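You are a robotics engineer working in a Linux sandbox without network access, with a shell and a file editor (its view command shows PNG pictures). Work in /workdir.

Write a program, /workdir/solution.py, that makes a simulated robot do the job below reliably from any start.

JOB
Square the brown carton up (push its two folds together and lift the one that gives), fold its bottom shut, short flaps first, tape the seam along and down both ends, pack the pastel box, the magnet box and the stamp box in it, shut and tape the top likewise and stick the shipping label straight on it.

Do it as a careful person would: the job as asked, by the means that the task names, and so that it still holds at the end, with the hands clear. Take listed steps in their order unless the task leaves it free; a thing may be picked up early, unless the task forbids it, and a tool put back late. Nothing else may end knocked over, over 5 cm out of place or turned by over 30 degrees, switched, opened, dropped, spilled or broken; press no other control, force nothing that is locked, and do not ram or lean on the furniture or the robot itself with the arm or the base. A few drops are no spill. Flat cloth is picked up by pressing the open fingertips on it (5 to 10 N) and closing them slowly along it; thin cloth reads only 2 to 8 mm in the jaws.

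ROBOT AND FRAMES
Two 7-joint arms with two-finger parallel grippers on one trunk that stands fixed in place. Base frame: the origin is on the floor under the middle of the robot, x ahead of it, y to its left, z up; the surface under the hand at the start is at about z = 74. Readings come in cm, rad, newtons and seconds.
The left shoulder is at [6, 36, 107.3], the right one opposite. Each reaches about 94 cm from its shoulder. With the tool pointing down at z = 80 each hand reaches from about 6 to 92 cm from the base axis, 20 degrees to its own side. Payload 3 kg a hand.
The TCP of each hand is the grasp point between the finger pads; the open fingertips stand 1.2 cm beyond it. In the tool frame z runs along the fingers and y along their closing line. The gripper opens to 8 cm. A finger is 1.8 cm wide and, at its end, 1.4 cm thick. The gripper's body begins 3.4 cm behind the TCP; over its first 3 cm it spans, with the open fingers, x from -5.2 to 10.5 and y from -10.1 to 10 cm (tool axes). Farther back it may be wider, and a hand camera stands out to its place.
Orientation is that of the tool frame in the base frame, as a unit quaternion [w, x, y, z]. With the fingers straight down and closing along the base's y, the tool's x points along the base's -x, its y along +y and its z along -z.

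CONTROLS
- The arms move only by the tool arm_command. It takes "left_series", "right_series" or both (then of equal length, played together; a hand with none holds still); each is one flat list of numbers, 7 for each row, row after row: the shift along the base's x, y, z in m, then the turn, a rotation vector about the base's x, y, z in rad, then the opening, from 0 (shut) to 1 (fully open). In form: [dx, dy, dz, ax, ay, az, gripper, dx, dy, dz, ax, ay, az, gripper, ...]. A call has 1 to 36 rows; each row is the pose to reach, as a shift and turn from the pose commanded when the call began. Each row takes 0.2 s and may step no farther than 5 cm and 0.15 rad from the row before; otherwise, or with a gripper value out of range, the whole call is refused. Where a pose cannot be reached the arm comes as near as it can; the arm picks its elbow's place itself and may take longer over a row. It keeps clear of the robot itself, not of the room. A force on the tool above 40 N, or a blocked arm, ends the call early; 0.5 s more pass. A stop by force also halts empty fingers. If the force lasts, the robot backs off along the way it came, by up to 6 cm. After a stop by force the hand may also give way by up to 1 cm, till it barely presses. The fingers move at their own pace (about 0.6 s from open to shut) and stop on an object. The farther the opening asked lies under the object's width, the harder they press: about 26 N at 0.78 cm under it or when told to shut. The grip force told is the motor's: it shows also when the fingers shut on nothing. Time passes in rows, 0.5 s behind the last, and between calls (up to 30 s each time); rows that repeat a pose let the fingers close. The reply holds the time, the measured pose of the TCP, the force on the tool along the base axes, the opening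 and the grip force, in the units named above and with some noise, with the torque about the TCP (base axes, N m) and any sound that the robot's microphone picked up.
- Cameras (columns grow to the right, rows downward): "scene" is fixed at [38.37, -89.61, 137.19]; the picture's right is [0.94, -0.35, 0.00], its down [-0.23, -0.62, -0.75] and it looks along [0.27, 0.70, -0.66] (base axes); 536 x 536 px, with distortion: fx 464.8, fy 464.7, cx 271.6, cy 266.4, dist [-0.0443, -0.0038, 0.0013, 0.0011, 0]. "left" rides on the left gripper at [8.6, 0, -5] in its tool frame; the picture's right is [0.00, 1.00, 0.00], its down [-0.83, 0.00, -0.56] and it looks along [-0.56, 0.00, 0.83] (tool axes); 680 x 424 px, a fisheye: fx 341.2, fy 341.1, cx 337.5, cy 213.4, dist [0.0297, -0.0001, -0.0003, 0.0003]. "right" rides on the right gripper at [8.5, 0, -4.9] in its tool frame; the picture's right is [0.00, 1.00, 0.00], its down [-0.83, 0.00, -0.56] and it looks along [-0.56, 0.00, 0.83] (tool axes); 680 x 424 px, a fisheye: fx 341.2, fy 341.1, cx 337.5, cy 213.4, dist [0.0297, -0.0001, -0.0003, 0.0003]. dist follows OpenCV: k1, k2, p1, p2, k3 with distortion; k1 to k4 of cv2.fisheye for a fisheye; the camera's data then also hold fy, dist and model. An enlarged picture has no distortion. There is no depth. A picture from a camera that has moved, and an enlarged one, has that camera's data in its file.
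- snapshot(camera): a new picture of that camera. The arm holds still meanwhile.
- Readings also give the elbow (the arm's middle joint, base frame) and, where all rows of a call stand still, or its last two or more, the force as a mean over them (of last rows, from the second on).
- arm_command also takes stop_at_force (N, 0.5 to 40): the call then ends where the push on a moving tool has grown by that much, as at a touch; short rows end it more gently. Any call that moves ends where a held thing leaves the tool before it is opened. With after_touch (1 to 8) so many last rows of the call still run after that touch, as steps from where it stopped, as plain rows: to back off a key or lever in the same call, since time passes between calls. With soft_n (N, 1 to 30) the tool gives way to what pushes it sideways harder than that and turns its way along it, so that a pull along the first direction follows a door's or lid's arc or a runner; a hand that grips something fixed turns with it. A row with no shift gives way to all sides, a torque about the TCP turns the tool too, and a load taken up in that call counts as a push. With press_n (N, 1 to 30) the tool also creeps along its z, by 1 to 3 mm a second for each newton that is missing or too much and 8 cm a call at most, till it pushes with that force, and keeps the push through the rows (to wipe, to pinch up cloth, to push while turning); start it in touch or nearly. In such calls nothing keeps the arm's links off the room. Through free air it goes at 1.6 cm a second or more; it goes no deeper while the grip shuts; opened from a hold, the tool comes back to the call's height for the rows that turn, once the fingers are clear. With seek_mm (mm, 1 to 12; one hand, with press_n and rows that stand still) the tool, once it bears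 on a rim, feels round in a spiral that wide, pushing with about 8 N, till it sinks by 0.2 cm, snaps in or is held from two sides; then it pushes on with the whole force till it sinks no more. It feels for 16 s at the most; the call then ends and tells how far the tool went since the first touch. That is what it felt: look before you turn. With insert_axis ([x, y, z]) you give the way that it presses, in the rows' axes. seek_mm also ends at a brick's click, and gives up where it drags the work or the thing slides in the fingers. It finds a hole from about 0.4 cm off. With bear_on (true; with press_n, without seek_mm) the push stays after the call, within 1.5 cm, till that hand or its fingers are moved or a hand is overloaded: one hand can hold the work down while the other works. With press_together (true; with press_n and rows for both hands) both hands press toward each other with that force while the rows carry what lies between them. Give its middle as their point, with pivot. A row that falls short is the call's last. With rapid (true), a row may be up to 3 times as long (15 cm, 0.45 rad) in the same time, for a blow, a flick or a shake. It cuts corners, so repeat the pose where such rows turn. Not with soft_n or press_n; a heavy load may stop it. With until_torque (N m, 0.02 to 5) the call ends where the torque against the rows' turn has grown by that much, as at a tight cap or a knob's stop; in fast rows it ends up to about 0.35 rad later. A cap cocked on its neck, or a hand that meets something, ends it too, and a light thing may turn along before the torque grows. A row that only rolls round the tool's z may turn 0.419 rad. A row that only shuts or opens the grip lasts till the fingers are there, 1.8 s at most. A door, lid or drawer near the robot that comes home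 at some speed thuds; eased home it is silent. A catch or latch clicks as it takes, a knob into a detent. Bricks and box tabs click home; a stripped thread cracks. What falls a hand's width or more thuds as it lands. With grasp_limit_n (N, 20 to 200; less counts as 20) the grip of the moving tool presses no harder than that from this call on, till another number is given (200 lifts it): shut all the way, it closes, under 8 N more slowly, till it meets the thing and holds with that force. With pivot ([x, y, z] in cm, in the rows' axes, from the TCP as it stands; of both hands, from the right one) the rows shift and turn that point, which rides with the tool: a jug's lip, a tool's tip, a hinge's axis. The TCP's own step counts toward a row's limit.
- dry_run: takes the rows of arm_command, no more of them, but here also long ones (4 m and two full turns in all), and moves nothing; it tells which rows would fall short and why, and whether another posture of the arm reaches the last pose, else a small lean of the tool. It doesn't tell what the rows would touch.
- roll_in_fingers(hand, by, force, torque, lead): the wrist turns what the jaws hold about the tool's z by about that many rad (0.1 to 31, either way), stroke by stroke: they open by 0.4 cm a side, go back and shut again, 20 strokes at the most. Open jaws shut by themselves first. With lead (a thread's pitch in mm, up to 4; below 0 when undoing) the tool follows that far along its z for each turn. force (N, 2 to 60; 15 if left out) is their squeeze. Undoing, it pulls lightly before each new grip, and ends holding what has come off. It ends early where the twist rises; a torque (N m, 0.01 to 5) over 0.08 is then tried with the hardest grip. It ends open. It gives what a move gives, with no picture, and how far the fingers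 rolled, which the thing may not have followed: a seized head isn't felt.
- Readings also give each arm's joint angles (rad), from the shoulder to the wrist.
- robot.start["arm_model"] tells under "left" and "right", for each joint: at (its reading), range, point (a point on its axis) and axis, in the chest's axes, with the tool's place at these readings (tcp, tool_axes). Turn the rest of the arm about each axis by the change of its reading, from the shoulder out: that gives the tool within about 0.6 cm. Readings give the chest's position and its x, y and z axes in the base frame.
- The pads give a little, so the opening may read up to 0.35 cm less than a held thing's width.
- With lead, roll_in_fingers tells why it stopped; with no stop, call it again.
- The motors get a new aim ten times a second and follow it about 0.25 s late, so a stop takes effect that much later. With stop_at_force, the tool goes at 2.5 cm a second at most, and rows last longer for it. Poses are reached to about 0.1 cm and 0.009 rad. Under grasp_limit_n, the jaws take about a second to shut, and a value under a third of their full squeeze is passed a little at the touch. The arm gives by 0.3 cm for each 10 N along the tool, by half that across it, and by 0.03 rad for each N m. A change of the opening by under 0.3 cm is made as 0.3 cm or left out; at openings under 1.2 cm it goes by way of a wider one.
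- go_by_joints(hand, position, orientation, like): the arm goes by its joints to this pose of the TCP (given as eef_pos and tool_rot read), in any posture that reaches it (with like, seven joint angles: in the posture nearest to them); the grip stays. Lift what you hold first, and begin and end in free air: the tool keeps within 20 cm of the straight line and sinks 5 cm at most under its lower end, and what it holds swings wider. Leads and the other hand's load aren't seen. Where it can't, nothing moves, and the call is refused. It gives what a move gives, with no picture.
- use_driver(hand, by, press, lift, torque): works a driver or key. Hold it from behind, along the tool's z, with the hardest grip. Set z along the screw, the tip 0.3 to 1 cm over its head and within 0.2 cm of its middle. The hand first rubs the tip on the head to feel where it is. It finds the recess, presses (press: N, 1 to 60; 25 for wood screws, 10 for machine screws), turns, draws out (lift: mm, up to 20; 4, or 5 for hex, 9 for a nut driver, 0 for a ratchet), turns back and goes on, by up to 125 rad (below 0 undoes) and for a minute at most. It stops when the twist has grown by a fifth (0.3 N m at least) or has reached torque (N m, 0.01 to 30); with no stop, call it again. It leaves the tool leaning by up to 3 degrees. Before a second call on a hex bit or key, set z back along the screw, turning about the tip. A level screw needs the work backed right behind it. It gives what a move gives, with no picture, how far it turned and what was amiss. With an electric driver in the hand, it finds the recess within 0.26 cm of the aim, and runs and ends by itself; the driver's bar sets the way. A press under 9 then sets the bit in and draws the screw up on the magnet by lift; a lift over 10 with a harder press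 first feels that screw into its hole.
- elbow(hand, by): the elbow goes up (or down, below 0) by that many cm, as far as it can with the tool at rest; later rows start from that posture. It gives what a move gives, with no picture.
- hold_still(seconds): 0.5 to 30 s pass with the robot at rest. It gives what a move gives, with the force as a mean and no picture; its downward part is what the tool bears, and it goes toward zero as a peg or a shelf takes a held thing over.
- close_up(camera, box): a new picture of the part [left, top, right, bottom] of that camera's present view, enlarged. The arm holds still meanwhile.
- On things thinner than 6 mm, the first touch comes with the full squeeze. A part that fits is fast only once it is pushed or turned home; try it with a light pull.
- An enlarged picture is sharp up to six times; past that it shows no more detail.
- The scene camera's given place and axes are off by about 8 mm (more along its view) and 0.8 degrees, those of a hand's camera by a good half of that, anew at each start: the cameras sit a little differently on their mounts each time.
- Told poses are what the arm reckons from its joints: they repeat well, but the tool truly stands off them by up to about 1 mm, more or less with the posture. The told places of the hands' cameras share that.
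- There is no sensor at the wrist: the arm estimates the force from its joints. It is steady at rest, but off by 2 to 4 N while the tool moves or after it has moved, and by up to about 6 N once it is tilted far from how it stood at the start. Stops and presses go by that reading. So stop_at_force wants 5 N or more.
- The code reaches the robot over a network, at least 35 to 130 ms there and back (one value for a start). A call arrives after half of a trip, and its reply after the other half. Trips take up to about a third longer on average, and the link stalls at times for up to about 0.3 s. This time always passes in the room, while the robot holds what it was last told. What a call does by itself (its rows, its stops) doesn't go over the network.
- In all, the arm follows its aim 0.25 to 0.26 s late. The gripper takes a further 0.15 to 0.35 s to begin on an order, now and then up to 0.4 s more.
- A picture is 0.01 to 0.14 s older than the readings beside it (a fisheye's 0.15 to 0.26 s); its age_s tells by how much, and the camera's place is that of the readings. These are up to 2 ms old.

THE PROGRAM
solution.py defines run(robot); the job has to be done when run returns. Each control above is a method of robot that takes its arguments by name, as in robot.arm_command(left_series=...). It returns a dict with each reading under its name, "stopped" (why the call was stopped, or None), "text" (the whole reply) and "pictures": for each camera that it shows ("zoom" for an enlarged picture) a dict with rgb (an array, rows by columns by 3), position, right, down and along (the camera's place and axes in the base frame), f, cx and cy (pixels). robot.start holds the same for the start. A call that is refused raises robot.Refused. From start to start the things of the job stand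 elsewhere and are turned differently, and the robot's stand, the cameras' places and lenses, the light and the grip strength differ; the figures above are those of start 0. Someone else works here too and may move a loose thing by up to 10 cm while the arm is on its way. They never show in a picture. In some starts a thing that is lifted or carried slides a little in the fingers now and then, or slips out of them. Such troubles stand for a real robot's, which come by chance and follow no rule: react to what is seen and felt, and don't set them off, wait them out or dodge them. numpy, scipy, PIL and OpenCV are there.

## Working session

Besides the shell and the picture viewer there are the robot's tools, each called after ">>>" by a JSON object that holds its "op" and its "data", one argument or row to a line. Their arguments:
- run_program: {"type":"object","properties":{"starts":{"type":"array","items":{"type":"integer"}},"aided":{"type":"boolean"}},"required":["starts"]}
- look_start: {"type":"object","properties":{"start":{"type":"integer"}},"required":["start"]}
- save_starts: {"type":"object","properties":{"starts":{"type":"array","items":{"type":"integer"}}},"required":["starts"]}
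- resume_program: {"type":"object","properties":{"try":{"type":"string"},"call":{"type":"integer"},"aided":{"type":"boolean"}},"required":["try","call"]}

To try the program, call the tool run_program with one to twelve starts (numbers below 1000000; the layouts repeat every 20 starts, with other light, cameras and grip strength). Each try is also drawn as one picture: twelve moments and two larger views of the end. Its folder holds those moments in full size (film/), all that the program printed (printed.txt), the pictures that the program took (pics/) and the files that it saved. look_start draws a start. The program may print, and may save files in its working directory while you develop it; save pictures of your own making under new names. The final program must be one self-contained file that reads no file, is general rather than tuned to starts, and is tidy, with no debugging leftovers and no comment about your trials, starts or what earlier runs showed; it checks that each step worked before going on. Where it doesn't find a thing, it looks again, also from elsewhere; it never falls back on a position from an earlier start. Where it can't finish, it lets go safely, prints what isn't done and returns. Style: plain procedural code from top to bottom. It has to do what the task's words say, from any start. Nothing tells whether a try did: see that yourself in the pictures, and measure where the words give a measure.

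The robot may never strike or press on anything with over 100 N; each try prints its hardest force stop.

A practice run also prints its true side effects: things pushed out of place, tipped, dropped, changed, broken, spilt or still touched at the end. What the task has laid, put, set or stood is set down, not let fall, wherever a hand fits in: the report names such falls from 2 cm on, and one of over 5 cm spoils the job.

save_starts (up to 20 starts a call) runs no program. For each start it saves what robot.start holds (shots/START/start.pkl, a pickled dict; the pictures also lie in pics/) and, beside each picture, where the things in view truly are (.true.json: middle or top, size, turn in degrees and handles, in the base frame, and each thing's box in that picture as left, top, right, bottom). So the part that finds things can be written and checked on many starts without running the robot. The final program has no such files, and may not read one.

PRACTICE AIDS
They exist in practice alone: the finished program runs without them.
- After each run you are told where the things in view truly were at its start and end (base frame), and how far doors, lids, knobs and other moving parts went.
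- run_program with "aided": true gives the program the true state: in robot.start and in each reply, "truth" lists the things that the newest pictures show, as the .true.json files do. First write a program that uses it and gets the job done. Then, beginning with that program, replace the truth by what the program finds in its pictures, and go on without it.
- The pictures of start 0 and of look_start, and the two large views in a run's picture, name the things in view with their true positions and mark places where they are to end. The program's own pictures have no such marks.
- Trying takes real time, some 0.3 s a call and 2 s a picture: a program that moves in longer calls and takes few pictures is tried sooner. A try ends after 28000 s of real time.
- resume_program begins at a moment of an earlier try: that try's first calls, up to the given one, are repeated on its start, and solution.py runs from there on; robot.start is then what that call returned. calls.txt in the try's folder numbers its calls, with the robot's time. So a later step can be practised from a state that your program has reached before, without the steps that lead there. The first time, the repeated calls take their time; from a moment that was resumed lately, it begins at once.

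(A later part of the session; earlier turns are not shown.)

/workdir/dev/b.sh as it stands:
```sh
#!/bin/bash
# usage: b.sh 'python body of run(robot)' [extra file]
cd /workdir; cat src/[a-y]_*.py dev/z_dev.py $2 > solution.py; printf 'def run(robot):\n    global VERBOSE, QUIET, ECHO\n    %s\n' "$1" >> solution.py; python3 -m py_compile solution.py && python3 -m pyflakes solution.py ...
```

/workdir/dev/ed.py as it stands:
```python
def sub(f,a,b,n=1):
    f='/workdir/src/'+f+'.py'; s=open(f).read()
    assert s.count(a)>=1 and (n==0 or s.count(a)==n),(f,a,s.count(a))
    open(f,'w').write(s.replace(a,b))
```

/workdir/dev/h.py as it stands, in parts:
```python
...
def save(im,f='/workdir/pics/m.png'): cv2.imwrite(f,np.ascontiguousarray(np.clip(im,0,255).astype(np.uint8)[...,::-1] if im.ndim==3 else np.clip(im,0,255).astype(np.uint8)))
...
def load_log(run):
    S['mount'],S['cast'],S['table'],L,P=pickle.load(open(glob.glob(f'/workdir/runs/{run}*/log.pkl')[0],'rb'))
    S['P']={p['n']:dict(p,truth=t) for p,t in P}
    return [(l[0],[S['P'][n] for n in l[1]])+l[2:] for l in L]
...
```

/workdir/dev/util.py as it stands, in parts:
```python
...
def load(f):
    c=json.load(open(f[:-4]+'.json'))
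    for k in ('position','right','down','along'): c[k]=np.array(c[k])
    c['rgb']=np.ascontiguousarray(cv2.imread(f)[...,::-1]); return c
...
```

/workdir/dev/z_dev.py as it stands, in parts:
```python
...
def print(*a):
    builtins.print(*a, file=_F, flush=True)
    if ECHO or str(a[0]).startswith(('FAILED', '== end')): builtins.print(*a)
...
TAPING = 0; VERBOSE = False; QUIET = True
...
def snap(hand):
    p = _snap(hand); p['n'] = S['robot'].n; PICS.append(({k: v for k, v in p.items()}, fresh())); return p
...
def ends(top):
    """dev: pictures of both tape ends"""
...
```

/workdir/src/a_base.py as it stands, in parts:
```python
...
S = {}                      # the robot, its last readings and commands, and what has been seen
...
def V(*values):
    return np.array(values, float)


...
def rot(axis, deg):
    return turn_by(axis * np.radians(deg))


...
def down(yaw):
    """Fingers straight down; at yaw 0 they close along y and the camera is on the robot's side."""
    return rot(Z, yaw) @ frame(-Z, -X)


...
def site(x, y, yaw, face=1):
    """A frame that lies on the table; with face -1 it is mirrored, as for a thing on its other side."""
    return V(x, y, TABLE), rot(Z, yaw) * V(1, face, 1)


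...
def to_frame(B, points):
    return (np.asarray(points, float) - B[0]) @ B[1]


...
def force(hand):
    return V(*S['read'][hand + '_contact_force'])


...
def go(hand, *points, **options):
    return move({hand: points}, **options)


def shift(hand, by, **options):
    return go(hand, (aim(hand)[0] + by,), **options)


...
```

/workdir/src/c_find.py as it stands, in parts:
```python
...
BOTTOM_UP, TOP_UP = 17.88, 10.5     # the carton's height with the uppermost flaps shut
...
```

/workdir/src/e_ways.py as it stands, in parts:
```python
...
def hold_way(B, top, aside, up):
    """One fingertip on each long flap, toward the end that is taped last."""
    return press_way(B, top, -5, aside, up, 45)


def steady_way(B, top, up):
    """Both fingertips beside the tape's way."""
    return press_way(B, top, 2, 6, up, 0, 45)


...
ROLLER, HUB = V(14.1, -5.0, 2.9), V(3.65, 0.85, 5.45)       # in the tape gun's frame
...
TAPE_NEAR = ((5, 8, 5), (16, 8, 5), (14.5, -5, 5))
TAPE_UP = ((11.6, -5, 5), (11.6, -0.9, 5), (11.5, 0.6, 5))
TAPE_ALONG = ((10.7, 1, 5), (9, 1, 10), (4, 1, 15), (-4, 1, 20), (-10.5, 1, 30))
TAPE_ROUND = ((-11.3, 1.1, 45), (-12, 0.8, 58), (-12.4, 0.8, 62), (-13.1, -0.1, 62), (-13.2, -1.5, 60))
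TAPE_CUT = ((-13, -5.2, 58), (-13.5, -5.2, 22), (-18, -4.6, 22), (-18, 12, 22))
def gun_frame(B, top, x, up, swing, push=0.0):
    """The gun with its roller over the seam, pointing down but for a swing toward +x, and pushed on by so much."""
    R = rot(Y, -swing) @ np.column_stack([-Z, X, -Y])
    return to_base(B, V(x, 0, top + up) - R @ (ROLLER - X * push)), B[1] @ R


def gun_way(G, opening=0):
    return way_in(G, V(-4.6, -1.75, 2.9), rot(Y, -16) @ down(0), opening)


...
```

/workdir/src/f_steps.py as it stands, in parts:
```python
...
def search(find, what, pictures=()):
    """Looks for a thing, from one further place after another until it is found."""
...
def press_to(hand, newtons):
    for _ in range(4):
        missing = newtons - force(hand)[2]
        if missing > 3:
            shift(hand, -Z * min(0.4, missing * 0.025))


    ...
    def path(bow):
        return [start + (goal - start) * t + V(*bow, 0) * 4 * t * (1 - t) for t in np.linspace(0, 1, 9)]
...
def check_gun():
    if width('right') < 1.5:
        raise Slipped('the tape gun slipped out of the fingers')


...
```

>>> {"op": "resume_program", "data": {
  "try": "082_start109",
  "call": 163,
  "aided": true
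}}

```text
start 109: the program ran to its end; ended at 341 s after 51 calls; force stops 0; side effects: none; picture: runs/083_start109/film.png
truly, at the start (base frame, cm): brown carton middle [48.6, -16.7, 74.2], turned -102.0 degrees; pastel box middle [40.9, 2.9, 75.3], turned 172.0 degrees; brown carton inside top [44.2, -15.7, 81.8], turned -102.0 degrees; magnet box middle [41.7, 13.3, 75.6], turned 80.0 degrees; stamp box middle [52.5, 6.2, 75.8], turned -83.0 degrees; shipping label middle [63.8, 10.7, 81.5], turned -97.0 degrees; brown carton back top flap middle [54.1, -33.2, 75.1], turned to 0.0 degrees (shut 90.0, open 0.0); brown carton back wall middle [45.4, -31.3, 75.1], turned to 178.0 degrees (shut 90.0, open 0.0); brown carton front top flap middle [57.3, -18.5, 74.2], turned to 0.0 degrees (shut 90.0, open 0.0); brown carton right top flap middle [53.0, -36.5, 74.4], turned to -0.0 degrees (shut 90.0, open 0.0); brown carton left top flap middle [57.6, -15.0, 74.8], turned to 0.0 degrees (shut 90.0, open 0.0); brown carton right wall middle [44.7, -34.8, 74.4], turned to 2.0 degrees (shut 90.0, open 0.0); brown carton left wall middle [49.3, -13.2, 74.8], turned to 2.0 degrees (shut 90.0, open 0.0); carton leaflet middle [79.9, -29.4, 87.3], turned -99.0 degrees; brown carton back bottom flap middle [36.8, -29.5, 75.1], turned to 0.0 degrees (shut 90.0, open 0.0); brown carton right bottom flap middle [36.4, -33.0, 74.4], turned to -0.0 degrees (shut 90.0, open 0.0)
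truly, at the end (base frame, cm): brown carton middle [53.9, -16.1, 86.6], turned -160.0 degrees; pastel box middle [40.9, 2.9, 75.3], turned 172.0 degrees; brown carton inside top [56.5, -23.3, 91.1], turned -160.0 degrees; magnet box middle [41.7, 13.3, 75.6], turned 80.0 degrees; stamp box middle [52.5, 6.2, 75.8], turned -83.0 degrees; shipping label middle [63.8, 10.7, 81.5], turned -97.0 degrees; brown carton right bottom flap middle [49.3, -26.1, 90.9], turned to 96.5 degrees (shut 90.0, open 0.0); brown carton left bottom flap middle [63.1, -20.7, 91.0], turned to 95.1 degrees (shut 90.0, open 0.0); brown carton right wall middle [45.7, -27.3, 86.6], turned to 87.4 degrees (shut 90.0, open 0.0); brown carton left wall middle [66.7, -19.6, 86.6], turned to 87.4 degrees (shut 90.0, open 0.0); brown carton front bottom flap middle [55.2, -19.7, 91.7], turned to 90.4 degrees (shut 90.0, open 0.0); brown carton back bottom flap middle [57.2, -27.2, 91.7], turned to 90.4 degrees (shut 90.0, open 0.0); label feeder middle [66.4, 10.4, 77.7], turned -97.0 degrees; brown carton right top flap middle [45.7, -27.2, 78.2], turned to -0.0 degrees (shut 90.0, open 0.0); brown carton left top flap middle [66.7, -19.6, 78.2], turned to 0.0 degrees (shut 90.0, open 0.0); brown carton back wall middle [58.5, -30.7, 86.6], turned to 92.6 degrees (shut 90.0, open 0.0)
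truly, parts that move: brown carton back top flap turns from 90 (shut) to 0 (open) degrees: 0 at the start, 0 to 3.4 on the way, 3.4 at the end; brown carton back wall turns from 90 (shut) to 0 (open) degrees: 178 at the start, 71.1 to 178 on the way, 92.6 at the end; brown carton front top flap turns from 90 (shut) to 0 (open) degrees: 0 at the start, -2.5 to 1.9 on the way, 1.9 at the end; brown carton right top flap turns from 90 (shut) to 0 (open) degrees: -0 at the start, -0 to -0 on the way, -0 at the end; brown carton left top flap turns from 90 (shut) to 0 (open) degrees: 0 at the start, 0 to 0 on the way, 0 at the end; brown carton right wall turns from 90 (shut) to 0 (open) degrees: 2 at the start, 2 to 108.9 on the way, 87.4 at the end; brown carton left wall turns from 90 (shut) to 0 (open) degrees: 2 at the start, 2 to 108.9 on the way, 87.4 at the end; brown carton back bottom flap turns from 90 (shut) to 0 (open) degrees: 0 at the start, -1.7 to 90.5 on the way, 90.4 at the end
== end at call 214 t=341
```

```bash
cd /workdir; grep "roller" runs/083_start109/log.txt | cut -c7-150
```

```text
173 roller[5.1,-12,8.1] sw-5 F[2,-1,-5] M0.25 g41 w2.18 FL[-2,2,19] gun[-4.3,1.8,1.4] wall[0.2,7.3]0
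174 roller[16,0,8] sw-5 F[0,-1,-4] M0.21 g42 w2.18 FL[-2,1,19] gun[-4.3,1.7,1.3] wall[0.2,7.3]0
175 roller[14.5,0,-4.9] sw-5 F[1,-3,-7] M0.22 g41 w2.18 FL[-2,2,19] gun[-4.4,1.7,1.3] wall[0.2,7.3]0
176 roller[11.7,0,0.7] sw-6 F[5,-2,-4] M-0.12 g41 w2.18 FL[-2,2,19] gun[-4.3,1.7,1.3] wall[0.2,7.3]0 heard: rip, rip
177 roller[10.7,0,1.1] sw-5 F[4,-2,0] M0.30 g41 w2.18 FL[-2,2,19] gun[-4.3,1.8,1.4] wall[0.2,7.3]0 heard: rip
178 roller[10.7,-0,1.1] sw-5 F[4,-2,4] M0.37 g40 w2.18 FL[-2,1,19] gun[-4.4,1.7,1.3] wall[0.2,7.3]0
179 roller[9.2,-0,1.1] sw-10 F[3,-1,3] M0.23 g40 w2.18 FL[-2,2,19] gun[-4.4,1.7,1.3] wall[0.2,7.3]0 heard: rip
180 roller[4.2,-0,1.1] sw-15 F[3,-2,4] M-0.07 g41 w2.18 FL[-2,2,19] gun[-4.3,1.7,1.3] wall[0.2,7.3]0 heard: rip
186 roller[-3.8,-0,1.2] sw-20 F[3,-0,3] M-0.21 g41 w2.18 FL[-2,-0,22] gun[-4.3,1.7,1.4] wall[0.1,7.4]0 heard: rip, rip, rip
187 roller[-10.2,-0,1.2] sw-31 F[3,-2,1] M-0.36 g41 w2.18 FL[-1,-0,22] gun[-4.3,1.7,1.3] wall[0.1,7.5]0 heard: rip, rip
188 roller[-13,0.1,-1.5] sw-60 F[1,-3,-5] M0.24 g41 w2.18 FL[-2,-1,23] gun[-4.3,1.7,1.3] wall[0.1,7.5]0
189 roller[-12.8,0,-1.8] sw-57 F[-4,-2,-3] M0.93 g41 w2.18 FL[-3,-0,22] gun[-4.3,1.7,1.3] wall[0.1,7.5]0 heard: rip
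190 roller[-12.6,-0.2,-1.8] sw-57 F[-5,-2,-2] M1.03 g41 w2.18 FL[-3,-0,22] gun[-4.4,1.7,1.3] wall[0.2,7.5]1
191 roller[-12.2,-0.2,-1.9] sw-57 F[-4,-3,-2] M0.96 g41 w2.18 FL[-2,-0,22] gun[-4.4,1.7,1.3] wall[0.4,7.5]1
192 roller[-12,-0.2,-1.8] sw-57 F[-7,-4,-0] M1.06 g41 w2.20 FL[-2,0,22] gun[-4.4,1.7,1.3] wall[0.4,7.6]2 heard: rip
193 roller[-13.4,-0.1,-5.3] sw-22 F[0,-2,-4] M0.26 g41 w2.18 FL[-2,-0,22] gun[-4.3,1.8,1.3] wall[0.6,7.6]2 heard: rip
194 roller[-17.9,-0.1,12] sw-22 F[3,-2,-6] M0.27 g41 w2.18 FL[-2,-0,22] gun[-4.4,1.7,1.3] wall[0.6,7.6]2 heard: snap
```

```bash
cd /workdir; ls runs/082_start109/film; grep "#19[0-9]\|#20[0-3]" runs/082_start109/log.txt | cut -c1-140; python3 - <<'E'
import pickle,numpy as np,sys
sys.path.insert(0,'/workdir/dev')
from h import *
st=pickle.load(open('/workdir/runs/082_start109/states.pkl','rb'))
for n in range(176,200):
    s=pickle.loads(st[n]); B=site(*s['carton']); p,R=s['aim']['right']; G=R@(rot(Y,-16)@down(0)).T
    print(n,np.round(to_frame(B,p+G@(ROLLER-V(-4.6,-1.75,2.9)))-Z*BOTTOM_UP,2), round(np.degrees(np.arctan2((G[:,0]@B[1][:,0]),-G[2,0]))), end=' | ')
E
```

```text
00_0s.png
01_38s.png
02_79s.png
03_118s.png
04_167s.png
05_237s.png
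06_297s.png
07_414s.png
08_570s.png
09_707s.png
10_829s.png
11_959s.png
   #191 arm_co R[29.2,-31.8,102.6]F[-4,-3,9]w2.2 heard: rip
   #194 arm_co R[30.9,-31.3,102.8]F[-6,-4,-3]w2.2 heard: rip
   #198 MOVED red tape g [36.2,-29.6,101.6]>[40.1,-27.6,90.5] yaw 17>137 tilt 92
   #198 arm_co R[38.9,-28.8,104.7]F[1,-3,-4]w3.1 heard: rip, snap
   #199 MOVED red tape g [40.1,-27.6,90.5]>[41.1,-27.2,109.0] yaw 137>25 tilt 92
   #201 MOVED red tape g [41.1,-27.2,109.0]>[58.4,-53.5,77.7] yaw 25>10 tilt 3
   #202 MOVED red tape g [58.4,-53.5,77.7]>[58.4,-53.5,76.9] yaw 10>10 tilt 0
176 [11.5  0.   0.6] 5 | 177 [10.7 -0.   1. ] 5 | 178 [10.72  0.    0.76] 5 | 179 [10.73  0.    0.66] 5 | 180 [ 9.06 -0.    0.67] 10 | 181 [ 4.09 -0.    0.67] 15 | 182 [ 4.09 -0.    0.67] 15 | 183 [ 4.09 -0.    0.67] 15 | 184 [ 4.09 -0.    0.67] 15 | 185 [ 4.09 -0.    0.67] 15 | 186 [ 4.09 -0.    0.67] 15 | 187 [ 4.09 -0.    0.67] 15 | 188 [-3.88  0.    0.68] 20 | 189 [-10.33   0.     0.71] 30 | 190 [-10.28   0.     0.62] 30 | 191 [-12.82  -0.    -1.72] 60 | 192 [-12.12  -0.    -1.73] 58 | 193 [-11.82   0.    -1.73] 58 | 194 [-11.52  -0.    -1.73] 58 | 195 [-11.22  -0.    -1.73] 58 | 196 [-10.92   0.    -1.73] 58 | 197 [-10.62   0.    -1.73] 58 | 198 [-13.33  -0.    -5.61] 22 | 199 [-17.83   0.    11.59] 22 | 
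```

```bash
cd /workdir; cat > dev/tp.py <<'E'
import pickle,sys,re
sys.path.insert(0,'/workdir/dev')
from h import *
for d in sorted(glob.glob('/workdir/runs/'+sys.argv[1]+'*')):
    st={n:pickle.loads(v) for n,v in pickle.load(open(d+'/states.pkl','rb')).items()}; log=open(d+'/log.txt').read(); out=[]; prev=None
    for n in sorted(st):
        s=st[n]
        if 'carton' not in s or s['opening']['right']!=0: prev=None; continue
        B=site(*s['carton']); p,R=s['aim']['right']; G=R@(rot(Y,-16)@down(0)).T
        q=to_frame(B,p+G@(ROLLER-V(-4.6,-1.75,2.9))); sw=round(np.degrees(np.arctan2((G[:,0]@B[1][:,0]),-G[2,0])))
        if abs(q[1])<0.05 and sw==60: x0=q[0]
        if abs(q[1])<0.05 and sw==22 and prev and prev[1]==58:
            after=next((st[m]['carton'] for m in sorted(st) if m>n and np.any(st[m]['carton']!=s['carton'])),s['carton'])
            slid=[l for l in log.split('\n') if re.search(r'#(%d|%d) (SLID|MOVED) red'%(n,n+1),l)]
            out.append(f"#{n} push {(x0+13.2)/0.87:.2f} end {prev[0][0]:.1f} turn {after[2]-s['carton'][2]:.0f} {'SLID' if slid else ''}")
        prev=(q,sw)
    print(d[-3:],' | '.join(out))
E
python3 dev/tp.py 082; python3 dev/tp.py 075
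```

```text
102 #202 push 0.79 end -10.3 turn -1 SLID | #531 push 1.00 end -10.2 turn -0 SLID
104 #220 push 0.31 end -12.2 turn -1  | #571 push 0.31 end -11.9 turn -1 
105 #228 push 0.34 end -12.2 turn 0  | #507 push 0.50 end -12.1 turn 0 
107 #191 push 0.46 end -12.1 turn 2  | #490 push 0.52 end -12.1 turn -0 
108 #211 push 1.00 end -10.2 turn 0 SLID | #548 push 1.00 end -10.2 turn 0 SLID
109 #198 push 0.44 end -10.6 turn 20 SLID | #497 push 0.39 end -11.9 turn 0 
110 #275 push 0.36 end -11.9 turn -0 SLID | #599 push 0.51 end -12.1 turn 0 
111 #211 push 0.28 end -12.3 turn 1 
112 #209 push 0.39 end -10.7 turn 2  | #678 push 0.29 end -12.0 turn -0 
113 #196 push 0.42 end -12.1 turn -1  | #518 push 0.27 end -12.0 turn 0 
114 #213 push 0.48 end -10.6 turn 2  | #510 push 0.54 end -12.0 turn -0 
115 #193 push 0.27 end -12.3 turn 0  | #489 push 0.17 end -12.1 turn 0 
t19 #240 push 0.32 end -12.2 turn 0  | #588 push 0.43 end -11.8 turn 0 
rt4 #192 push 0.17 end -11.5 turn 2 
rt5 #216 push 0.60 end -10.5 turn 0  | #495 push 0.42 end -11.2 turn 0 
rt6 #196 push 0.17 end -12.1 turn 0  | #475 push 0.39 end -11.3 turn 0 
```

```bash
cd /workdir/dev; python3 - <<'E'
from ed import sub
sub('f_steps','''        stages += [(site(*goal), a) for a in (*np.linspace(angle, 140, 8), *np.linspace(140, 90, 6))]
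''','''        stages += [(site(*goal), a) for a in (*np.linspace(angle, 140, 8), *[140] * 8, *np.linspace(140, 90, 6))]
''')
E
cat > x.py <<'E'
def run_tape(B, top):
    global TAPING
    def along(*stages, step=0.8, turn=3.5):
        for stage in stages: go('right', gun_way(gun_frame(B, top, *stage, push)), step=step, turn=turn)
        check_gun()
    push = 0.0; TAPING = top
    snap('right')
    first = gun_way(gun_frame(B, top, *TAPE_NEAR[0]))
    go('right', (first[0] - B[1][:, 1] * 12, first[1]), step=2.5, turn=6)
    for stage in TAPE_NEAR[1:]:
        along(stage, step=2.5, turn=6)
    weight = force('right')[2]; snap('right')
    along(*TAPE_UP); snap('right')
    for stage in TAPE_ALONG:
        for _ in range(4):
            along(stage)
            missing = 12 - (force('right')[2] - weight)
            if abs(missing) < 4:
                break
            push = np.clip(push + np.clip(missing * 0.025, -0.3, 0.3), -1, 1)
        if stage == TAPE_ALONG[2]:
            snap('right')
            go('left', hold_way(B, top, 0, 4), steady_way(B, top, 5), steady_way(B, top, 0.7), step=2)
            go('left', steady_way(B, top, -0.4), step=0.5)
            press_to('left', 25)
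    snap('right'); along(*TAPE_ROUND[:3]); along(*TAPE_ROUND[3:]); snap('right')
    weight = force('right')
    for x in np.arange(-12.5, -10.9, 0.3):
        along((x, -1.5, 58))
        if (weight - force('right')) @ B[1][:, 0] > 6:
            break
    along((x + 0.3, -5.2, 58)); snap('right'); along(*TAPE_CUT[:2]); snap('right')
    along(*TAPE_CUT[2:], step=2, turn=7); TAPING = 0
    shift('left', B[1] @ V(0, 8, 14))
def x1(): ends(BOTTOM_UP)
E
cd ..; dev/b.sh 'ECHO=False; dev_run(robot,STEPS[:6]+[x1])' dev/x.py
```

```text
(no output)
```

>>> {"op": "run_program", "data": {
  "starts": [102,108,114],
  "aided": true
}}

```text
start 102: the program ran to its end; ended at 390 s after 255 calls; force stops 0; side effects: none; picture: runs/084_start102/film.png
truly, at the start (base frame, cm): brown carton middle [66.5, -19.9, 74.2], turned -98.0 degrees; pastel box middle [56.4, 0.9, 75.3], turned -178.0 degrees; brown carton inside top [62.1, -19.2, 81.8], turned -98.0 degrees; magnet box middle [54.5, 11.5, 75.6], turned 116.0 degrees; stamp box middle [80.7, -0.2, 75.8], turned 51.0 degrees; shipping label middle [78.7, 15.3, 81.5], turned -106.0 degrees; brown carton back bottom flap middle [55.5, -33.4, 75.1], turned to 0.0 degrees (shut 90.0, open 0.0); brown carton front bottom flap middle [57.7, -18.6, 74.2], turned to 0.0 degrees (shut 90.0, open 0.0); brown carton right bottom flap middle [55.4, -36.9, 74.4], turned to -0.0 degrees (shut 90.0, open 0.0); brown carton left bottom flap middle [58.6, -15.2, 74.8], turned to 0.0 degrees (shut 90.0, open 0.0); brown carton back wall middle [64.3, -34.7, 75.1], turned to 178.0 degrees (shut 90.0, open 0.0); label feeder middle [81.2, 14.5, 77.7], turned -106.0 degrees; brown carton right wall middle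 [63.8, -38.2, 74.4], turned to 2.0 degrees (shut 90.0, open 0.0); brown carton left wall middle [67.0, -16.4, 74.8], turned to 2.0 degrees (shut 90.0, open 0.0); brown carton back top flap middle [73.1, -36.0, 75.1], turned to 0.0 degrees (shut 90.0, open 0.0); brown carton right top flap middle [72.2, -39.4, 74.4], turned to -0.0 degrees (shut 90.0, open 0.0)
truly, at the end (base frame, cm): brown carton middle [58.5, -15.4, 86.6], turned -162.0 degrees; pastel box middle [56.4, 0.9, 75.3], turned -178.0 degrees; brown carton inside top [60.9, -22.7, 91.1], turned -162.0 degrees; magnet box middle [54.5, 11.5, 75.6], turned 116.0 degrees; stamp box middle [80.7, -0.2, 75.8], turned 51.0 degrees; shipping label middle [78.7, 15.3, 81.5], turned -106.0 degrees; brown carton left bottom flap middle [67.9, -20.4, 90.8], turned to 97.4 degrees (shut 90.0, open 0.0); brown carton left wall middle [71.5, -19.2, 86.6], turned to 89.5 degrees (shut 90.0, open 0.0); brown carton front bottom flap middle [59.7, -19.0, 91.7], turned to 90.7 degrees (shut 90.0, open 0.0); brown carton right bottom flap middle [53.9, -25.1, 90.9], turned to 96.0 degrees (shut 90.0, open 0.0); brown carton right wall middle [50.3, -26.3, 86.6], turned to 89.5 degrees (shut 90.0, open 0.0); brown carton back bottom flap middle [62.1, -26.4, 91.7], turned to 90.5 degrees (shut 90.0, open 0.0); label feeder middle [81.2, 14.5, 77.7], turned -106.0 degrees; brown carton left top flap middle [71.5, -19.2, 78.2], turned to 0.0 degrees (shut 90.0, open 0.0); brown carton right top flap middle [50.3, -26.3, 78.2], turned to -0.0 degrees (shut 90.0, open 0.0); brown carton front top flap middle [58.5, -15.4, 77.8], turned to -0.2 degrees (shut 90.0, open 0.0)
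truly, parts that move: brown carton back bottom flap turns from 90 (shut) to 0 (open) degrees: 0 at the start, -1.7 to 90.7 on the way, 90.5 at the end; brown carton front bottom flap turns from 90 (shut) to 0 (open) degrees: 0 at the start, 0 to 90.8 on the way, 90.7 at the end; brown carton right bottom flap turns from 90 (shut) to 0 (open) degrees: -0 at the start, -0.7 to 161.5 on the way, 96 at the end; brown carton left bottom flap turns from 90 (shut) to 0 (open) degrees: 0 at the start, -1 to 159.1 on the way, 97.4 at the end; brown carton back wall turns from 90 (shut) to 0 (open) degrees: 178 at the start, 71.2 to 178 on the way, 90.5 at the end; brown carton right wall turns from 90 (shut) to 0 (open) degrees: 2 at the start, 2 to 108.8 on the way, 89.5 at the end; brown carton left wall turns from 90 (shut) to 0 (open) degrees: 2 at the start, 2 to 108.8 on the way, 89.5 at the end; brown carton back top flap turns from 90 (shut) to 0 (open) degrees: 0 at the start, 0 to 3.8 on the way, 0.5 at the end
== end at call 255 t=390

start 108: the program ran to its end; ended at 404 s after 263 calls; force stops 0; side effects: none; picture: runs/084_start108/film.png
truly, at the start (base frame, cm): brown carton middle [66.3, -23.8, 74.2], turned -80.0 degrees; pastel box middle [49.0, -0.8, 75.3], turned -114.0 degrees; brown carton inside top [62.0, -24.6, 81.8], turned -80.0 degrees; magnet box middle [82.3, -2.8, 75.6], turned -77.0 degrees; stamp box middle [66.1, -5.0, 75.8], turned -25.0 degrees; shipping label middle [68.6, 13.4, 81.5], turned -100.0 degrees; brown carton back bottom flap middle [60.2, -40.1, 75.1], turned to 0.0 degrees (shut 90.0, open 0.0); brown carton right bottom flap middle [61.2, -43.5, 74.4], turned to -0.0 degrees (shut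 90.0, open 0.0); brown carton front bottom flap middle [57.6, -25.3, 74.2], turned to 0.0 degrees (shut 90.0, open 0.0); brown carton left bottom flap middle [57.4, -21.8, 74.8], turned to 0.0 degrees (shut 90.0, open 0.0); brown carton back wall middle [69.0, -38.6, 75.1], turned to 178.0 degrees (shut 90.0, open 0.0); brown carton right wall middle [69.6, -42.0, 74.4], turned to 2.0 degrees (shut 90.0, open 0.0); brown carton left wall middle [65.7, -20.3, 74.8], turned to 2.0 degrees (shut 90.0, open 0.0); red tape gun middle [62.9, -60.6, 76.9], turned 10.0 degrees; brown carton back top flap middle [77.7, -37.0, 75.1], turned to 0.0 degrees (shut 90.0, open 0.0); brown carton right top flap middle [77.9, -40.5, 74.4], turned to -0.0 degrees (shut 90.0, open 0.0)
truly, at the end (base frame, cm): brown carton middle [54.7, -16.5, 86.6], turned -162.0 degrees; pastel box middle [49.0, -0.8, 75.3], turned -114.0 degrees; brown carton inside top [57.1, -23.8, 91.1], turned -162.0 degrees; magnet box middle [82.3, -2.8, 75.6], turned -77.0 degrees; stamp box middle [66.1, -4.4, 75.8], turned -28.0 degrees; shipping label middle [68.6, 13.4, 81.5], turned -100.0 degrees; brown carton right bottom flap middle [50.0, -26.2, 90.9], turned to 96.2 degrees (shut 90.0, open 0.0); brown carton left bottom flap middle [64.1, -21.5, 90.8], turned to 98.2 degrees (shut 90.0, open 0.0); brown carton right wall middle [46.4, -27.4, 86.6], turned to 89.3 degrees (shut 90.0, open 0.0); brown carton left wall middle [67.7, -20.4, 86.6], turned to 89.3 degrees (shut 90.0, open 0.0); brown carton front bottom flap middle [55.9, -20.2, 91.7], turned to 90.8 degrees (shut 90.0, open 0.0); brown carton back bottom flap middle [58.2, -27.6, 91.7], turned to 90.3 degrees (shut 90.0, open 0.0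); label feeder middle [71.1, 13.0, 77.7], turned -100.0 degrees; brown carton right top flap middle [46.4, -27.3, 78.2], turned to -0.0 degrees (shut 90.0, open 0.0); brown carton left top flap middle [67.7, -20.4, 78.2], turned to 0.0 degrees (shut 90.0, open 0.0); brown carton back wall middle [59.4, -31.2, 86.6], turned to 90.7 degrees (shut 90.0, open 0.0)
truly, parts that move: brown carton back bottom flap turns from 90 (shut) to 0 (open) degrees: 0 at the start, -1.8 to 90.7 on the way, 90.3 at the end; brown carton right bottom flap turns from 90 (shut) to 0 (open) degrees: -0 at the start, -1.2 to 161.8 on the way, 96.2 at the end; brown carton front bottom flap turns from 90 (shut) to 0 (open) degrees: 0 at the start, 0 to 90.8 on the way, 90.8 at the end; brown carton left bottom flap turns from 90 (shut) to 0 (open) degrees: 0 at the start, -0.7 to 159.1 on the way, 98.2 at the end; brown carton back wall turns from 90 (shut) to 0 (open) degrees: 178 at the start, 71.1 to 178 on the way, 90.7 at the end; brown carton right wall turns from 90 (shut) to 0 (open) degrees: 2 at the start, 2 to 108.9 on the way, 89.3 at the end; brown carton left wall turns from 90 (shut) to 0 (open) degrees: 2 at the start, 2 to 108.9 on the way, 89.3 at the end; brown carton back top flap turns from 90 (shut) to 0 (open) degrees: 0 at the start, 0 to 4 on the way, 1.8 at the end
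== end at call 263 t=403

start 114: the program ran to its end; ended at 383 s after 260 calls; force stops 0; side effects: none; picture: runs/084_start114/film.png
truly, at the start (base frame, cm): brown carton middle [68.7, -27.2, 74.2], turned -112.0 degrees; pastel box middle [48.2, -6.5, 75.3], turned 127.0 degrees; brown carton inside top [64.5, -25.5, 81.8], turned -112.0 degrees; magnet box middle [49.4, 10.3, 75.6], turned -51.0 degrees; stamp box middle [66.1, -4.4, 75.8], turned -118.0 degrees; shipping label middle [78.3, 1.8, 81.5], turned -121.0 degrees; brown carton back bottom flap middle [54.8, -37.7, 75.1], turned to 0.0 degrees (shut 90.0, open 0.0); brown carton right bottom flap middle [53.8, -41.1, 74.4], turned to -0.0 degrees (shut 90.0, open 0.0); brown carton back wall middle [63.0, -41.1, 75.1], turned to 178.0 degrees (shut 90.0, open 0.0); brown carton right wall middle [61.7, -44.4, 74.4], turned to 2.0 degrees (shut 90.0, open 0.0); label feeder middle [80.5, 0.5, 77.7], turned -121.0 degrees; brown carton front bottom flap middle [60.4, -23.9, 74.2], turned to 0.0 degrees (shut 90.0, open 0.0); brown carton back top flap middle [71.2, -44.4, 75.1], turned to 0.0 degrees (shut 90.0, open 0.0); brown carton right top flap middle [69.6, -47.5, 74.4], turned to -0.0 degrees (shut 90.0, open 0.0); brown carton left bottom flap middle [62.1, -20.7, 74.8], turned to 0.0 degrees (shut 90.0, open 0.0); brown carton left wall middle [70.0, -23.9, 74.8], turned to 2.0 degrees (shut 90.0, open 0.0)
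truly, at the end (base frame, cm): brown carton middle [53.8, -17.0, 86.6], turned -159.0 degrees; pastel box middle [48.2, -6.5, 75.3], turned 127.0 degrees; brown carton inside top [56.5, -24.2, 91.1], turned -159.0 degrees; magnet box middle [49.4, 10.3, 75.6], turned -51.0 degrees; stamp box middle [66.1, -4.4, 75.8], turned -118.0 degrees; shipping label middle [78.3, 1.8, 81.5], turned -121.0 degrees; brown carton right bottom flap middle [49.4, -27.1, 90.9], turned to 96.1 degrees (shut 90.0, open 0.0); brown carton left bottom flap middle [63.1, -21.5, 91.0], turned to 94.4 degrees (shut 90.0, open 0.0); brown carton right wall middle [45.8, -28.3, 86.6], turned to 87.5 degrees (shut 90.0, open 0.0); brown carton left wall middle [66.7, -20.3, 86.6], turned to 87.5 degrees (shut 90.0, open 0.0); brown carton front bottom flap middle [55.2, -20.6, 91.7], turned to 90.4 degrees (shut 90.0, open 0.0); brown carton back bottom flap middle [57.3, -28.0, 91.7], turned to 90.4 degrees (shut 90.0, open 0.0); label feeder middle [80.5, 0.5, 77.7], turned -121.0 degrees; brown carton right top flap middle [45.8, -28.3, 78.2], turned to -0.0 degrees (shut 90.0, open 0.0); brown carton left top flap middle [66.7, -20.3, 78.2], turned to 0.0 degrees (shut 90.0, open 0.0); brown carton back wall middle [58.7, -31.6, 86.6], turned to 92.5 degrees (shut 90.0, open 0.0)
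truly, parts that move: brown carton back bottom flap turns from 90 (shut) to 0 (open) degrees: 0 at the start, -1.8 to 90.5 on the way, 90.4 at the end; brown carton right bottom flap turns from 90 (shut) to 0 (open) degrees: -0 at the start, -0.6 to 162.2 on the way, 96.1 at the end; brown carton back wall turns from 90 (shut) to 0 (open) degrees: 178 at the start, 70.7 to 178 on the way, 92.5 at the end; brown carton right wall turns from 90 (shut) to 0 (open) degrees: 2 at the start, 2 to 109.3 on the way, 87.5 at the end; brown carton front bottom flap turns from 90 (shut) to 0 (open) degrees: 0 at the start, -0.4 to 90.4 on the way, 90.4 at the end; brown carton back top flap turns from 90 (shut) to 0 (open) degrees: 0 at the start, 0 to 3.7 on the way, 0.9 at the end; brown carton right top flap turns from 90 (shut) to 0 (open) degrees: -0 at the start, -0 to -0 on the way, -0 at the end; brown carton left bottom flap turns from 90 (shut) to 0 (open) degrees: 0 at the start, -1.4 to 159.2 on the way, 94.4 at the end
== end at call 260 t=383
```

```bash
cd /workdir; grep "roller" runs/084_start108/log.txt | cut -c7-150 | sed 's/ FL\[[-0-9,]*\]//; s/roller//; s/heard: //'; echo; grep "roller" runs/084_start102/log.txt | cut -c7-150 | sed 's/ FL\[[-0-9,]*\]//; s/roller//; s/heard: //' | sed -n '4,7p;14,16p;26,40p'; echo; grep "roller" runs/084_start114/log.txt | cut -c7-150 | sed 's/ FL\[[-0-9,]*\]//; s/roller//; s/heard: //' | tail -14; python3 - <<'E'
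import cv2,numpy as np
ims=[cv2.resize(cv2.imread(f'/workdir/runs/084_start{n}/see0{k}.png'),(240,240)) for n in (102,108,114) for k in (1,2)]
cv2.imwrite('/workdir/pics/m.png',np.hstack(ims))
E
```

```text
177 [5.1,-11.9,8] sw-5 F[-4,1,-2] M-0.11 g20 w2.20 gun[-4.7,1.7,1.6] wall[0.2,7.3]-0
178 [16.1,0,8] sw-5 F[-3,0,-3] M-0.22 g21 w2.20 gun[-4.7,1.7,1.6] wall[0.2,7.3]-0
179 [14.5,0.1,-5] sw-5 F[-0,1,-2] M-0.05 g21 w2.20 gun[-4.7,1.7,1.6] wall[0.2,7.3]-0
182 [12.2,0.1,-5] sw-6 F[2,2,-4] M-0.95 g21 w2.24 gun[-4.6,1.9,1.6] wall[0.2,7.2]-0
183 [12.1,-0.1,-0.8] sw-6 F[1,1,-4] M-0.78 g21 w2.24 gun[-4.7,1.9,1.5] wall[0.2,7.2]-0
184 [11.8,-0.1,0.6] sw-6 F[0,1,-2] M-0.56 g21 w2.24 gun[-4.7,1.9,1.5] wall[0.2,7.2]-0
187 [11.2,0,1.1] sw-6 F[0,1,-1] M-0.80 g21 w2.24 gun[-4.7,1.9,1.5] wall[0.2,7.2]-0 rip
188 [11.2,0,1] sw-6 F[1,1,4] M-0.69 g21 w2.24 gun[-4.6,1.9,1.6] wall[0.2,7.2]-0
189 [11.3,-0,1] sw-6 F[1,1,6] M-0.75 g21 w2.24 gun[-4.7,1.9,1.5] wall[0.2,7.2]-0
190 [9.7,0.1,0.8] sw-11 F[2,1,-1] M-1.08 g21 w2.40 gun[-4.5,2.2,1.5] wall[0.2,7.2]-0
191 [9.7,0.1,0.7] sw-12 F[1,1,3] M-1.14 g22 w2.42 gun[-4.6,2.3,1.4] wall[0.2,7.2]-0
192 [9.8,0.1,0.5] sw-12 F[1,0,2] M-1.20 g21 w2.44 gun[-4.5,2.3,1.4] wall[0.2,7.2]-0
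193 [9.8,-0,0.1] sw-11 F[1,1,-1] M-1.17 g21 w2.46 gun[-4.5,2.4,1.5] wall[0.2,7.2]-0 rip
194 [4.7,0.1,0.4] sw-16 F[-1,1,6] M-0.75 g20 w2.78 gun[-4.3,3.1,1.3] wall[0.2,7.2]-0
203 [-3.5,0.1,0.3] sw-21 F[-2,1,1] M-0.44 g21 w2.72 gun[-4.4,2.9,1.4] wall[0.2,7.5]-0 rip, rip, rip
204 [-3.5,0.1,0.3] sw-21 F[-2,1,2] M-0.43 g21 w2.72 gun[-4.4,2.9,1.4] wall[0.2,7.5]-0
205 [-3.5,0.1,0.3] sw-21 F[-2,1,2] M-0.44 g21 w2.72 gun[-4.4,2.9,1.4] wall[0.2,7.5]-0
206 [-3.5,0.1,0.3] sw-21 F[-2,1,1] M-0.44 g21 w2.72 gun[-4.4,2.9,1.4] wall[0.2,7.5]-0
207 [-10,0,0.2] sw-30 F[-1,0,2] M-0.57 g21 w2.56 gun[-4.5,2.6,1.4] wall[0.2,7.5]-0 rip, rip
208 [-10,0.1,0.2] sw-30 F[-1,0,3] M-0.62 g22 w2.56 gun[-4.6,2.7,1.4] wall[0.2,7.5]-0
209 [-10,0.1,0.2] sw-30 F[-1,0,3] M-0.61 g22 w2.56 gun[-4.6,2.7,1.4] wall[0.2,7.5]-0
210 [-10,0.1,0.2] sw-30 F[-1,0,3] M-0.62 g21 w2.56 gun[-4.6,2.7,1.4] wall[0.2,7.5]-0
213 [-10.6,0,0.5] sw-45 F[-3,2,2] M-0.58 g21 w2.38 gun[-4.8,2.3,1.4] wall[0.2,7.5]-0 rip
214 [-11.2,-0,0.2] sw-58 F[-2,1,-1] M-0.43 g21 w2.36 gun[-4.9,2.2,1.4] wall[0.2,7.6]-0 rip
215 [-11.6,-0,0.4] sw-62 F[-2,0,-0] M-0.56 g21 w2.32 gun[-5,2,1.5] wall[0.2,7.6]-0
216 [-12,0,-0.2] sw-63 F[-1,1,3] M-1.04 g21 w2.38 gun[-4.9,2.3,1.4] wall[0.2,7.6]-0
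217 [-12.1,0.2,-1.6] sw-61 F[-3,2,4] M-1.13 g21 w2.56 gun[-4.7,2.7,1.3] wall[0.2,7.6]-0
220 [-11.4,0.1,-1.6] sw-59 F[-4,2,3] M-1.19 g22 w2.60 gun[-4.6,2.7,1.3] wall[0.2,7.6]-0 rip
221 [-11.2,0.1,-1.6] sw-59 F[-4,1,2] M-1.17 g21 w2.60 gun[-4.7,2.7,1.4] wall[0.2,7.6]-0
222 [-10.9,0.1,-1.7] sw-59 F[-3,1,2] M-1.23 g21 w2.60 gun[-4.6,2.8,1.4] wall[0.2,7.6]-0
223 [-10.6,0.1,-1.7] sw-59 F[-5,0,3] M-1.27 g21 w2.60 gun[-4.6,2.7,1.3] wall[0.2,7.6]-0
224 [-10.3,0,-1.7] sw-59 F[-4,0,3] M-1.27 g21 w2.60 gun[-4.7,2.8,1.3] wall[0.2,7.6]-0
225 [-10,0.1,-1.7] sw-59 F[-3,1,4] M-1.21 g21 w2.60 gun[-4.6,2.8,1.3] wall[0.2,7.6]-0
226 [-9.6,0.2,-5.1] sw-60 F[-4,3,6] M-1.57 g20 w3.12 gun[-4.2,3.7,1] wall[0.2,7.6]-0 rip
229 [-11.8,0.1,-5.1] sw-60 F[-1,2,3] M-1.37 g21 w3.12 gun[-4.2,3.7,1.1] wall[0.2,7.6]-0 rip
230 [-11.7,0,-5.3] sw-26 F[-5,2,15] M-2.72 g21 w4.12 gun[-3.5,4.9,0.8] wall[0.2,6.9]-0 rip, rip
233 [-16.6,0,-5] sw-25 F[0,0,10] M-1.97 g21 w4.14 gun[-3.5,4.9,0.8] wall[0.2,6.9]-0 rip
234 [-17.8,-0.1,11.1] sw-22 F[-3,1,-4] M-0.01 g21 w2.32 gun[-6.1,1.3,1.4] wall[0.2,7.5]-0 rip, snap

179 [12.4,0,-4.9] sw-7 F[3,0,-7] M-1.17 g33 w2.20 gun[-4.6,1.8,1.3] wall[0.1,7.2]-1 rip
180 [12.4,0,-0.9] sw-7 F[3,-0,-8] M-1.10 g33 w2.20 gun[-4.6,1.8,1.3] wall[0.1,7.2]-1 rip
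181 [11.8,0.1,0.7] sw-6 F[-0,-2,-2] M-0.44 g33 w2.20 gun[-4.5,1.8,1.3] wall[0.1,7.2]-1 rip
184 [11.3,-0,1.1] sw-6 F[1,0,-2] M-0.84 g33 w2.20 gun[-4.6,1.8,1.3] wall[0.1,7.2]-1
191 [4.7,0,0.6] sw-16 F[0,-1,4] M-0.96 g33 w2.61 gun[-4.4,2.7,1.2] wall[0.1,7.2]-1 rip
200 [-3.5,-0,0.5] sw-21 F[-2,0,3] M-0.50 g33 w2.58 gun[-4.3,2.6,1.3] wall[0.1,7.6]-1 rip, rip, rip
201 [-10,0,0.5] sw-31 F[-3,-1,-1] M-0.55 g33 w2.41 gun[-4.4,2.3,1.3] wall[0.1,7.6]-1 rip, rip
215 [-10.5,-0,-1.4] sw-60 F[-4,-1,3] M-1.20 g33 w2.52 gun[-4.4,2.5,1.3] wall[0.1,7.6]-1
216 [-10.2,0,-1.4] sw-60 F[-5,-1,4] M-1.25 g33 w2.52 gun[-4.4,2.5,1.3] wall[0.1,7.6]-1
217 [-9.9,0.1,-1.4] sw-60 F[-4,-0,4] M-1.45 g33 w2.52 gun[-4.4,2.5,1.3] wall[0.1,7.6]-1
218 [-9.4,0.2,-4.7] sw-61 F[-4,1,5] M-2.04 g33 w3.02 gun[-3.9,3.4,1] wall[0.1,7.6]-1 rip
221 [-11.6,0.1,-4.8] sw-61 F[0,1,4] M-2.02 g33 w3.02 gun[-3.9,3.4,1] wall[0.1,7.6]-1 rip
222 [-11.4,0,-4.8] sw-28 F[-7,-0,18] M-3.44 g33 w3.83 gun[-3.4,4.4,0.8] wall[0.2,6.7]-1 rip, rip
225 [-16.1,0,-4.6] sw-27 F[-0,1,11] M-2.91 g32 w3.83 gun[-3.3,4.4,0.8] wall[0.1,6.8]-1 rip
226 [-17.9,0.1,11.1] sw-21 F[-2,-1,-6] M-0.02 g33 w2.20 gun[-4.9,1.7,1.2] wall[0.1,6.8]-1 rip, snap

203 [4.3,-0,1.1] sw-16 F[2,-1,7] M-0.30 g36 w2.20 gun[-4.3,1.7,1.3] wall[0.1,7.3]0 rip, rip
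212 [-3.5,-0,1.1] sw-21 F[2,-0,8] M-0.46 g36 w2.20 gun[-4.3,1.7,1.4] wall[0.1,7.4]0 rip, rip
213 [-9.9,-0,1.1] sw-31 F[1,-0,6] M-0.61 g36 w2.20 gun[-4.3,1.7,1.3] wall[0.1,7.5]0 rip, rip
216 [-10.9,-0,1.1] sw-46 F[1,-2,5] M-0.56 g36 w2.20 gun[-4.3,1.8,1.4] wall[0.1,7.6]0
217 [-11.6,-0.1,1] sw-59 F[-1,-1,5] M-0.72 g36 w2.20 gun[-4.3,1.8,1.3] wall[0.1,7.6]0
218 [-12.3,-0.1,0.4] sw-61 F[-1,-1,-3] M0.29 g36 w2.20 gun[-4.3,1.7,1.3] wall[0.1,7.6]0
219 [-12.8,-0.1,-0.2] sw-62 F[1,-1,-3] M0.26 g36 w2.20 gun[-4.3,1.7,1.4] wall[0.1,7.6]0
220 [-13,-0,-1.7] sw-60 F[1,-2,-2] M0.32 g36 w2.20 gun[-4.3,1.7,1.3] wall[0.1,7.6]0
223 [-12.7,-0.2,-2] sw-57 F[-8,-1,-1] M0.82 g36 w2.20 gun[-4.3,1.7,1.3] wall[0.2,7.6]0 rip
224 [-12.4,-0.2,-5.7] sw-57 F[-6,-1,-1] M0.76 g36 w2.20 gun[-4.4,1.7,1.3] wall[0.3,7.5]1 rip
227 [-12.7,-0,-5.4] sw-58 F[1,-1,-4] M0.23 g36 w2.20 gun[-4.4,1.7,1.3] wall[0.3,7.5]1
228 [-13.9,-0.1,-5.4] sw-21 F[-10,-1,3] M0.81 g36 w2.20 gun[-4.3,1.7,1.3] wall[0.3,7.5]1 snap
231 [-17.8,0,-4.9] sw-22 F[0,-2,-3] M0.13 g37 w2.20 gun[-4.4,1.7,1.3] wall[0.3,7.5]1
232 [-17.9,0,11.7] sw-22 F[-1,-2,-4] M0.15 g36 w2.20 gun[-4.3,1.7,1.2] wall[0.3,7.5]1
```

View /workdir/pics/m.png

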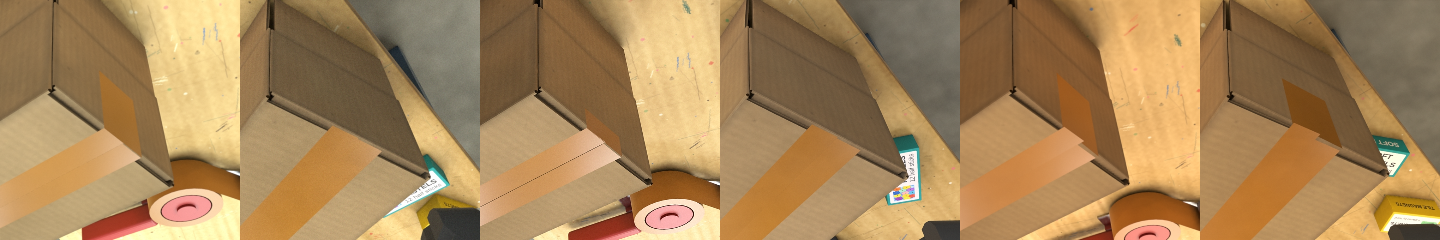

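```bash
cd /workdir; cat > dev/t.py <<'E'
from h import *
ims=[]
load_log('084_start108'); ks=[k for k in sorted(S['P']) if 170<k<235]; print(ks)
for k in (ks[1],ks[2],ks[3],ks[4]):
    p=S['P'][k]; ims.append(p['rgb'][:330,160:520])
save(np.hstack(ims))
E
cd dev; python3 t.py
```

```text
[176, 181, 186, 196, 212, 219, 228, 232]
```

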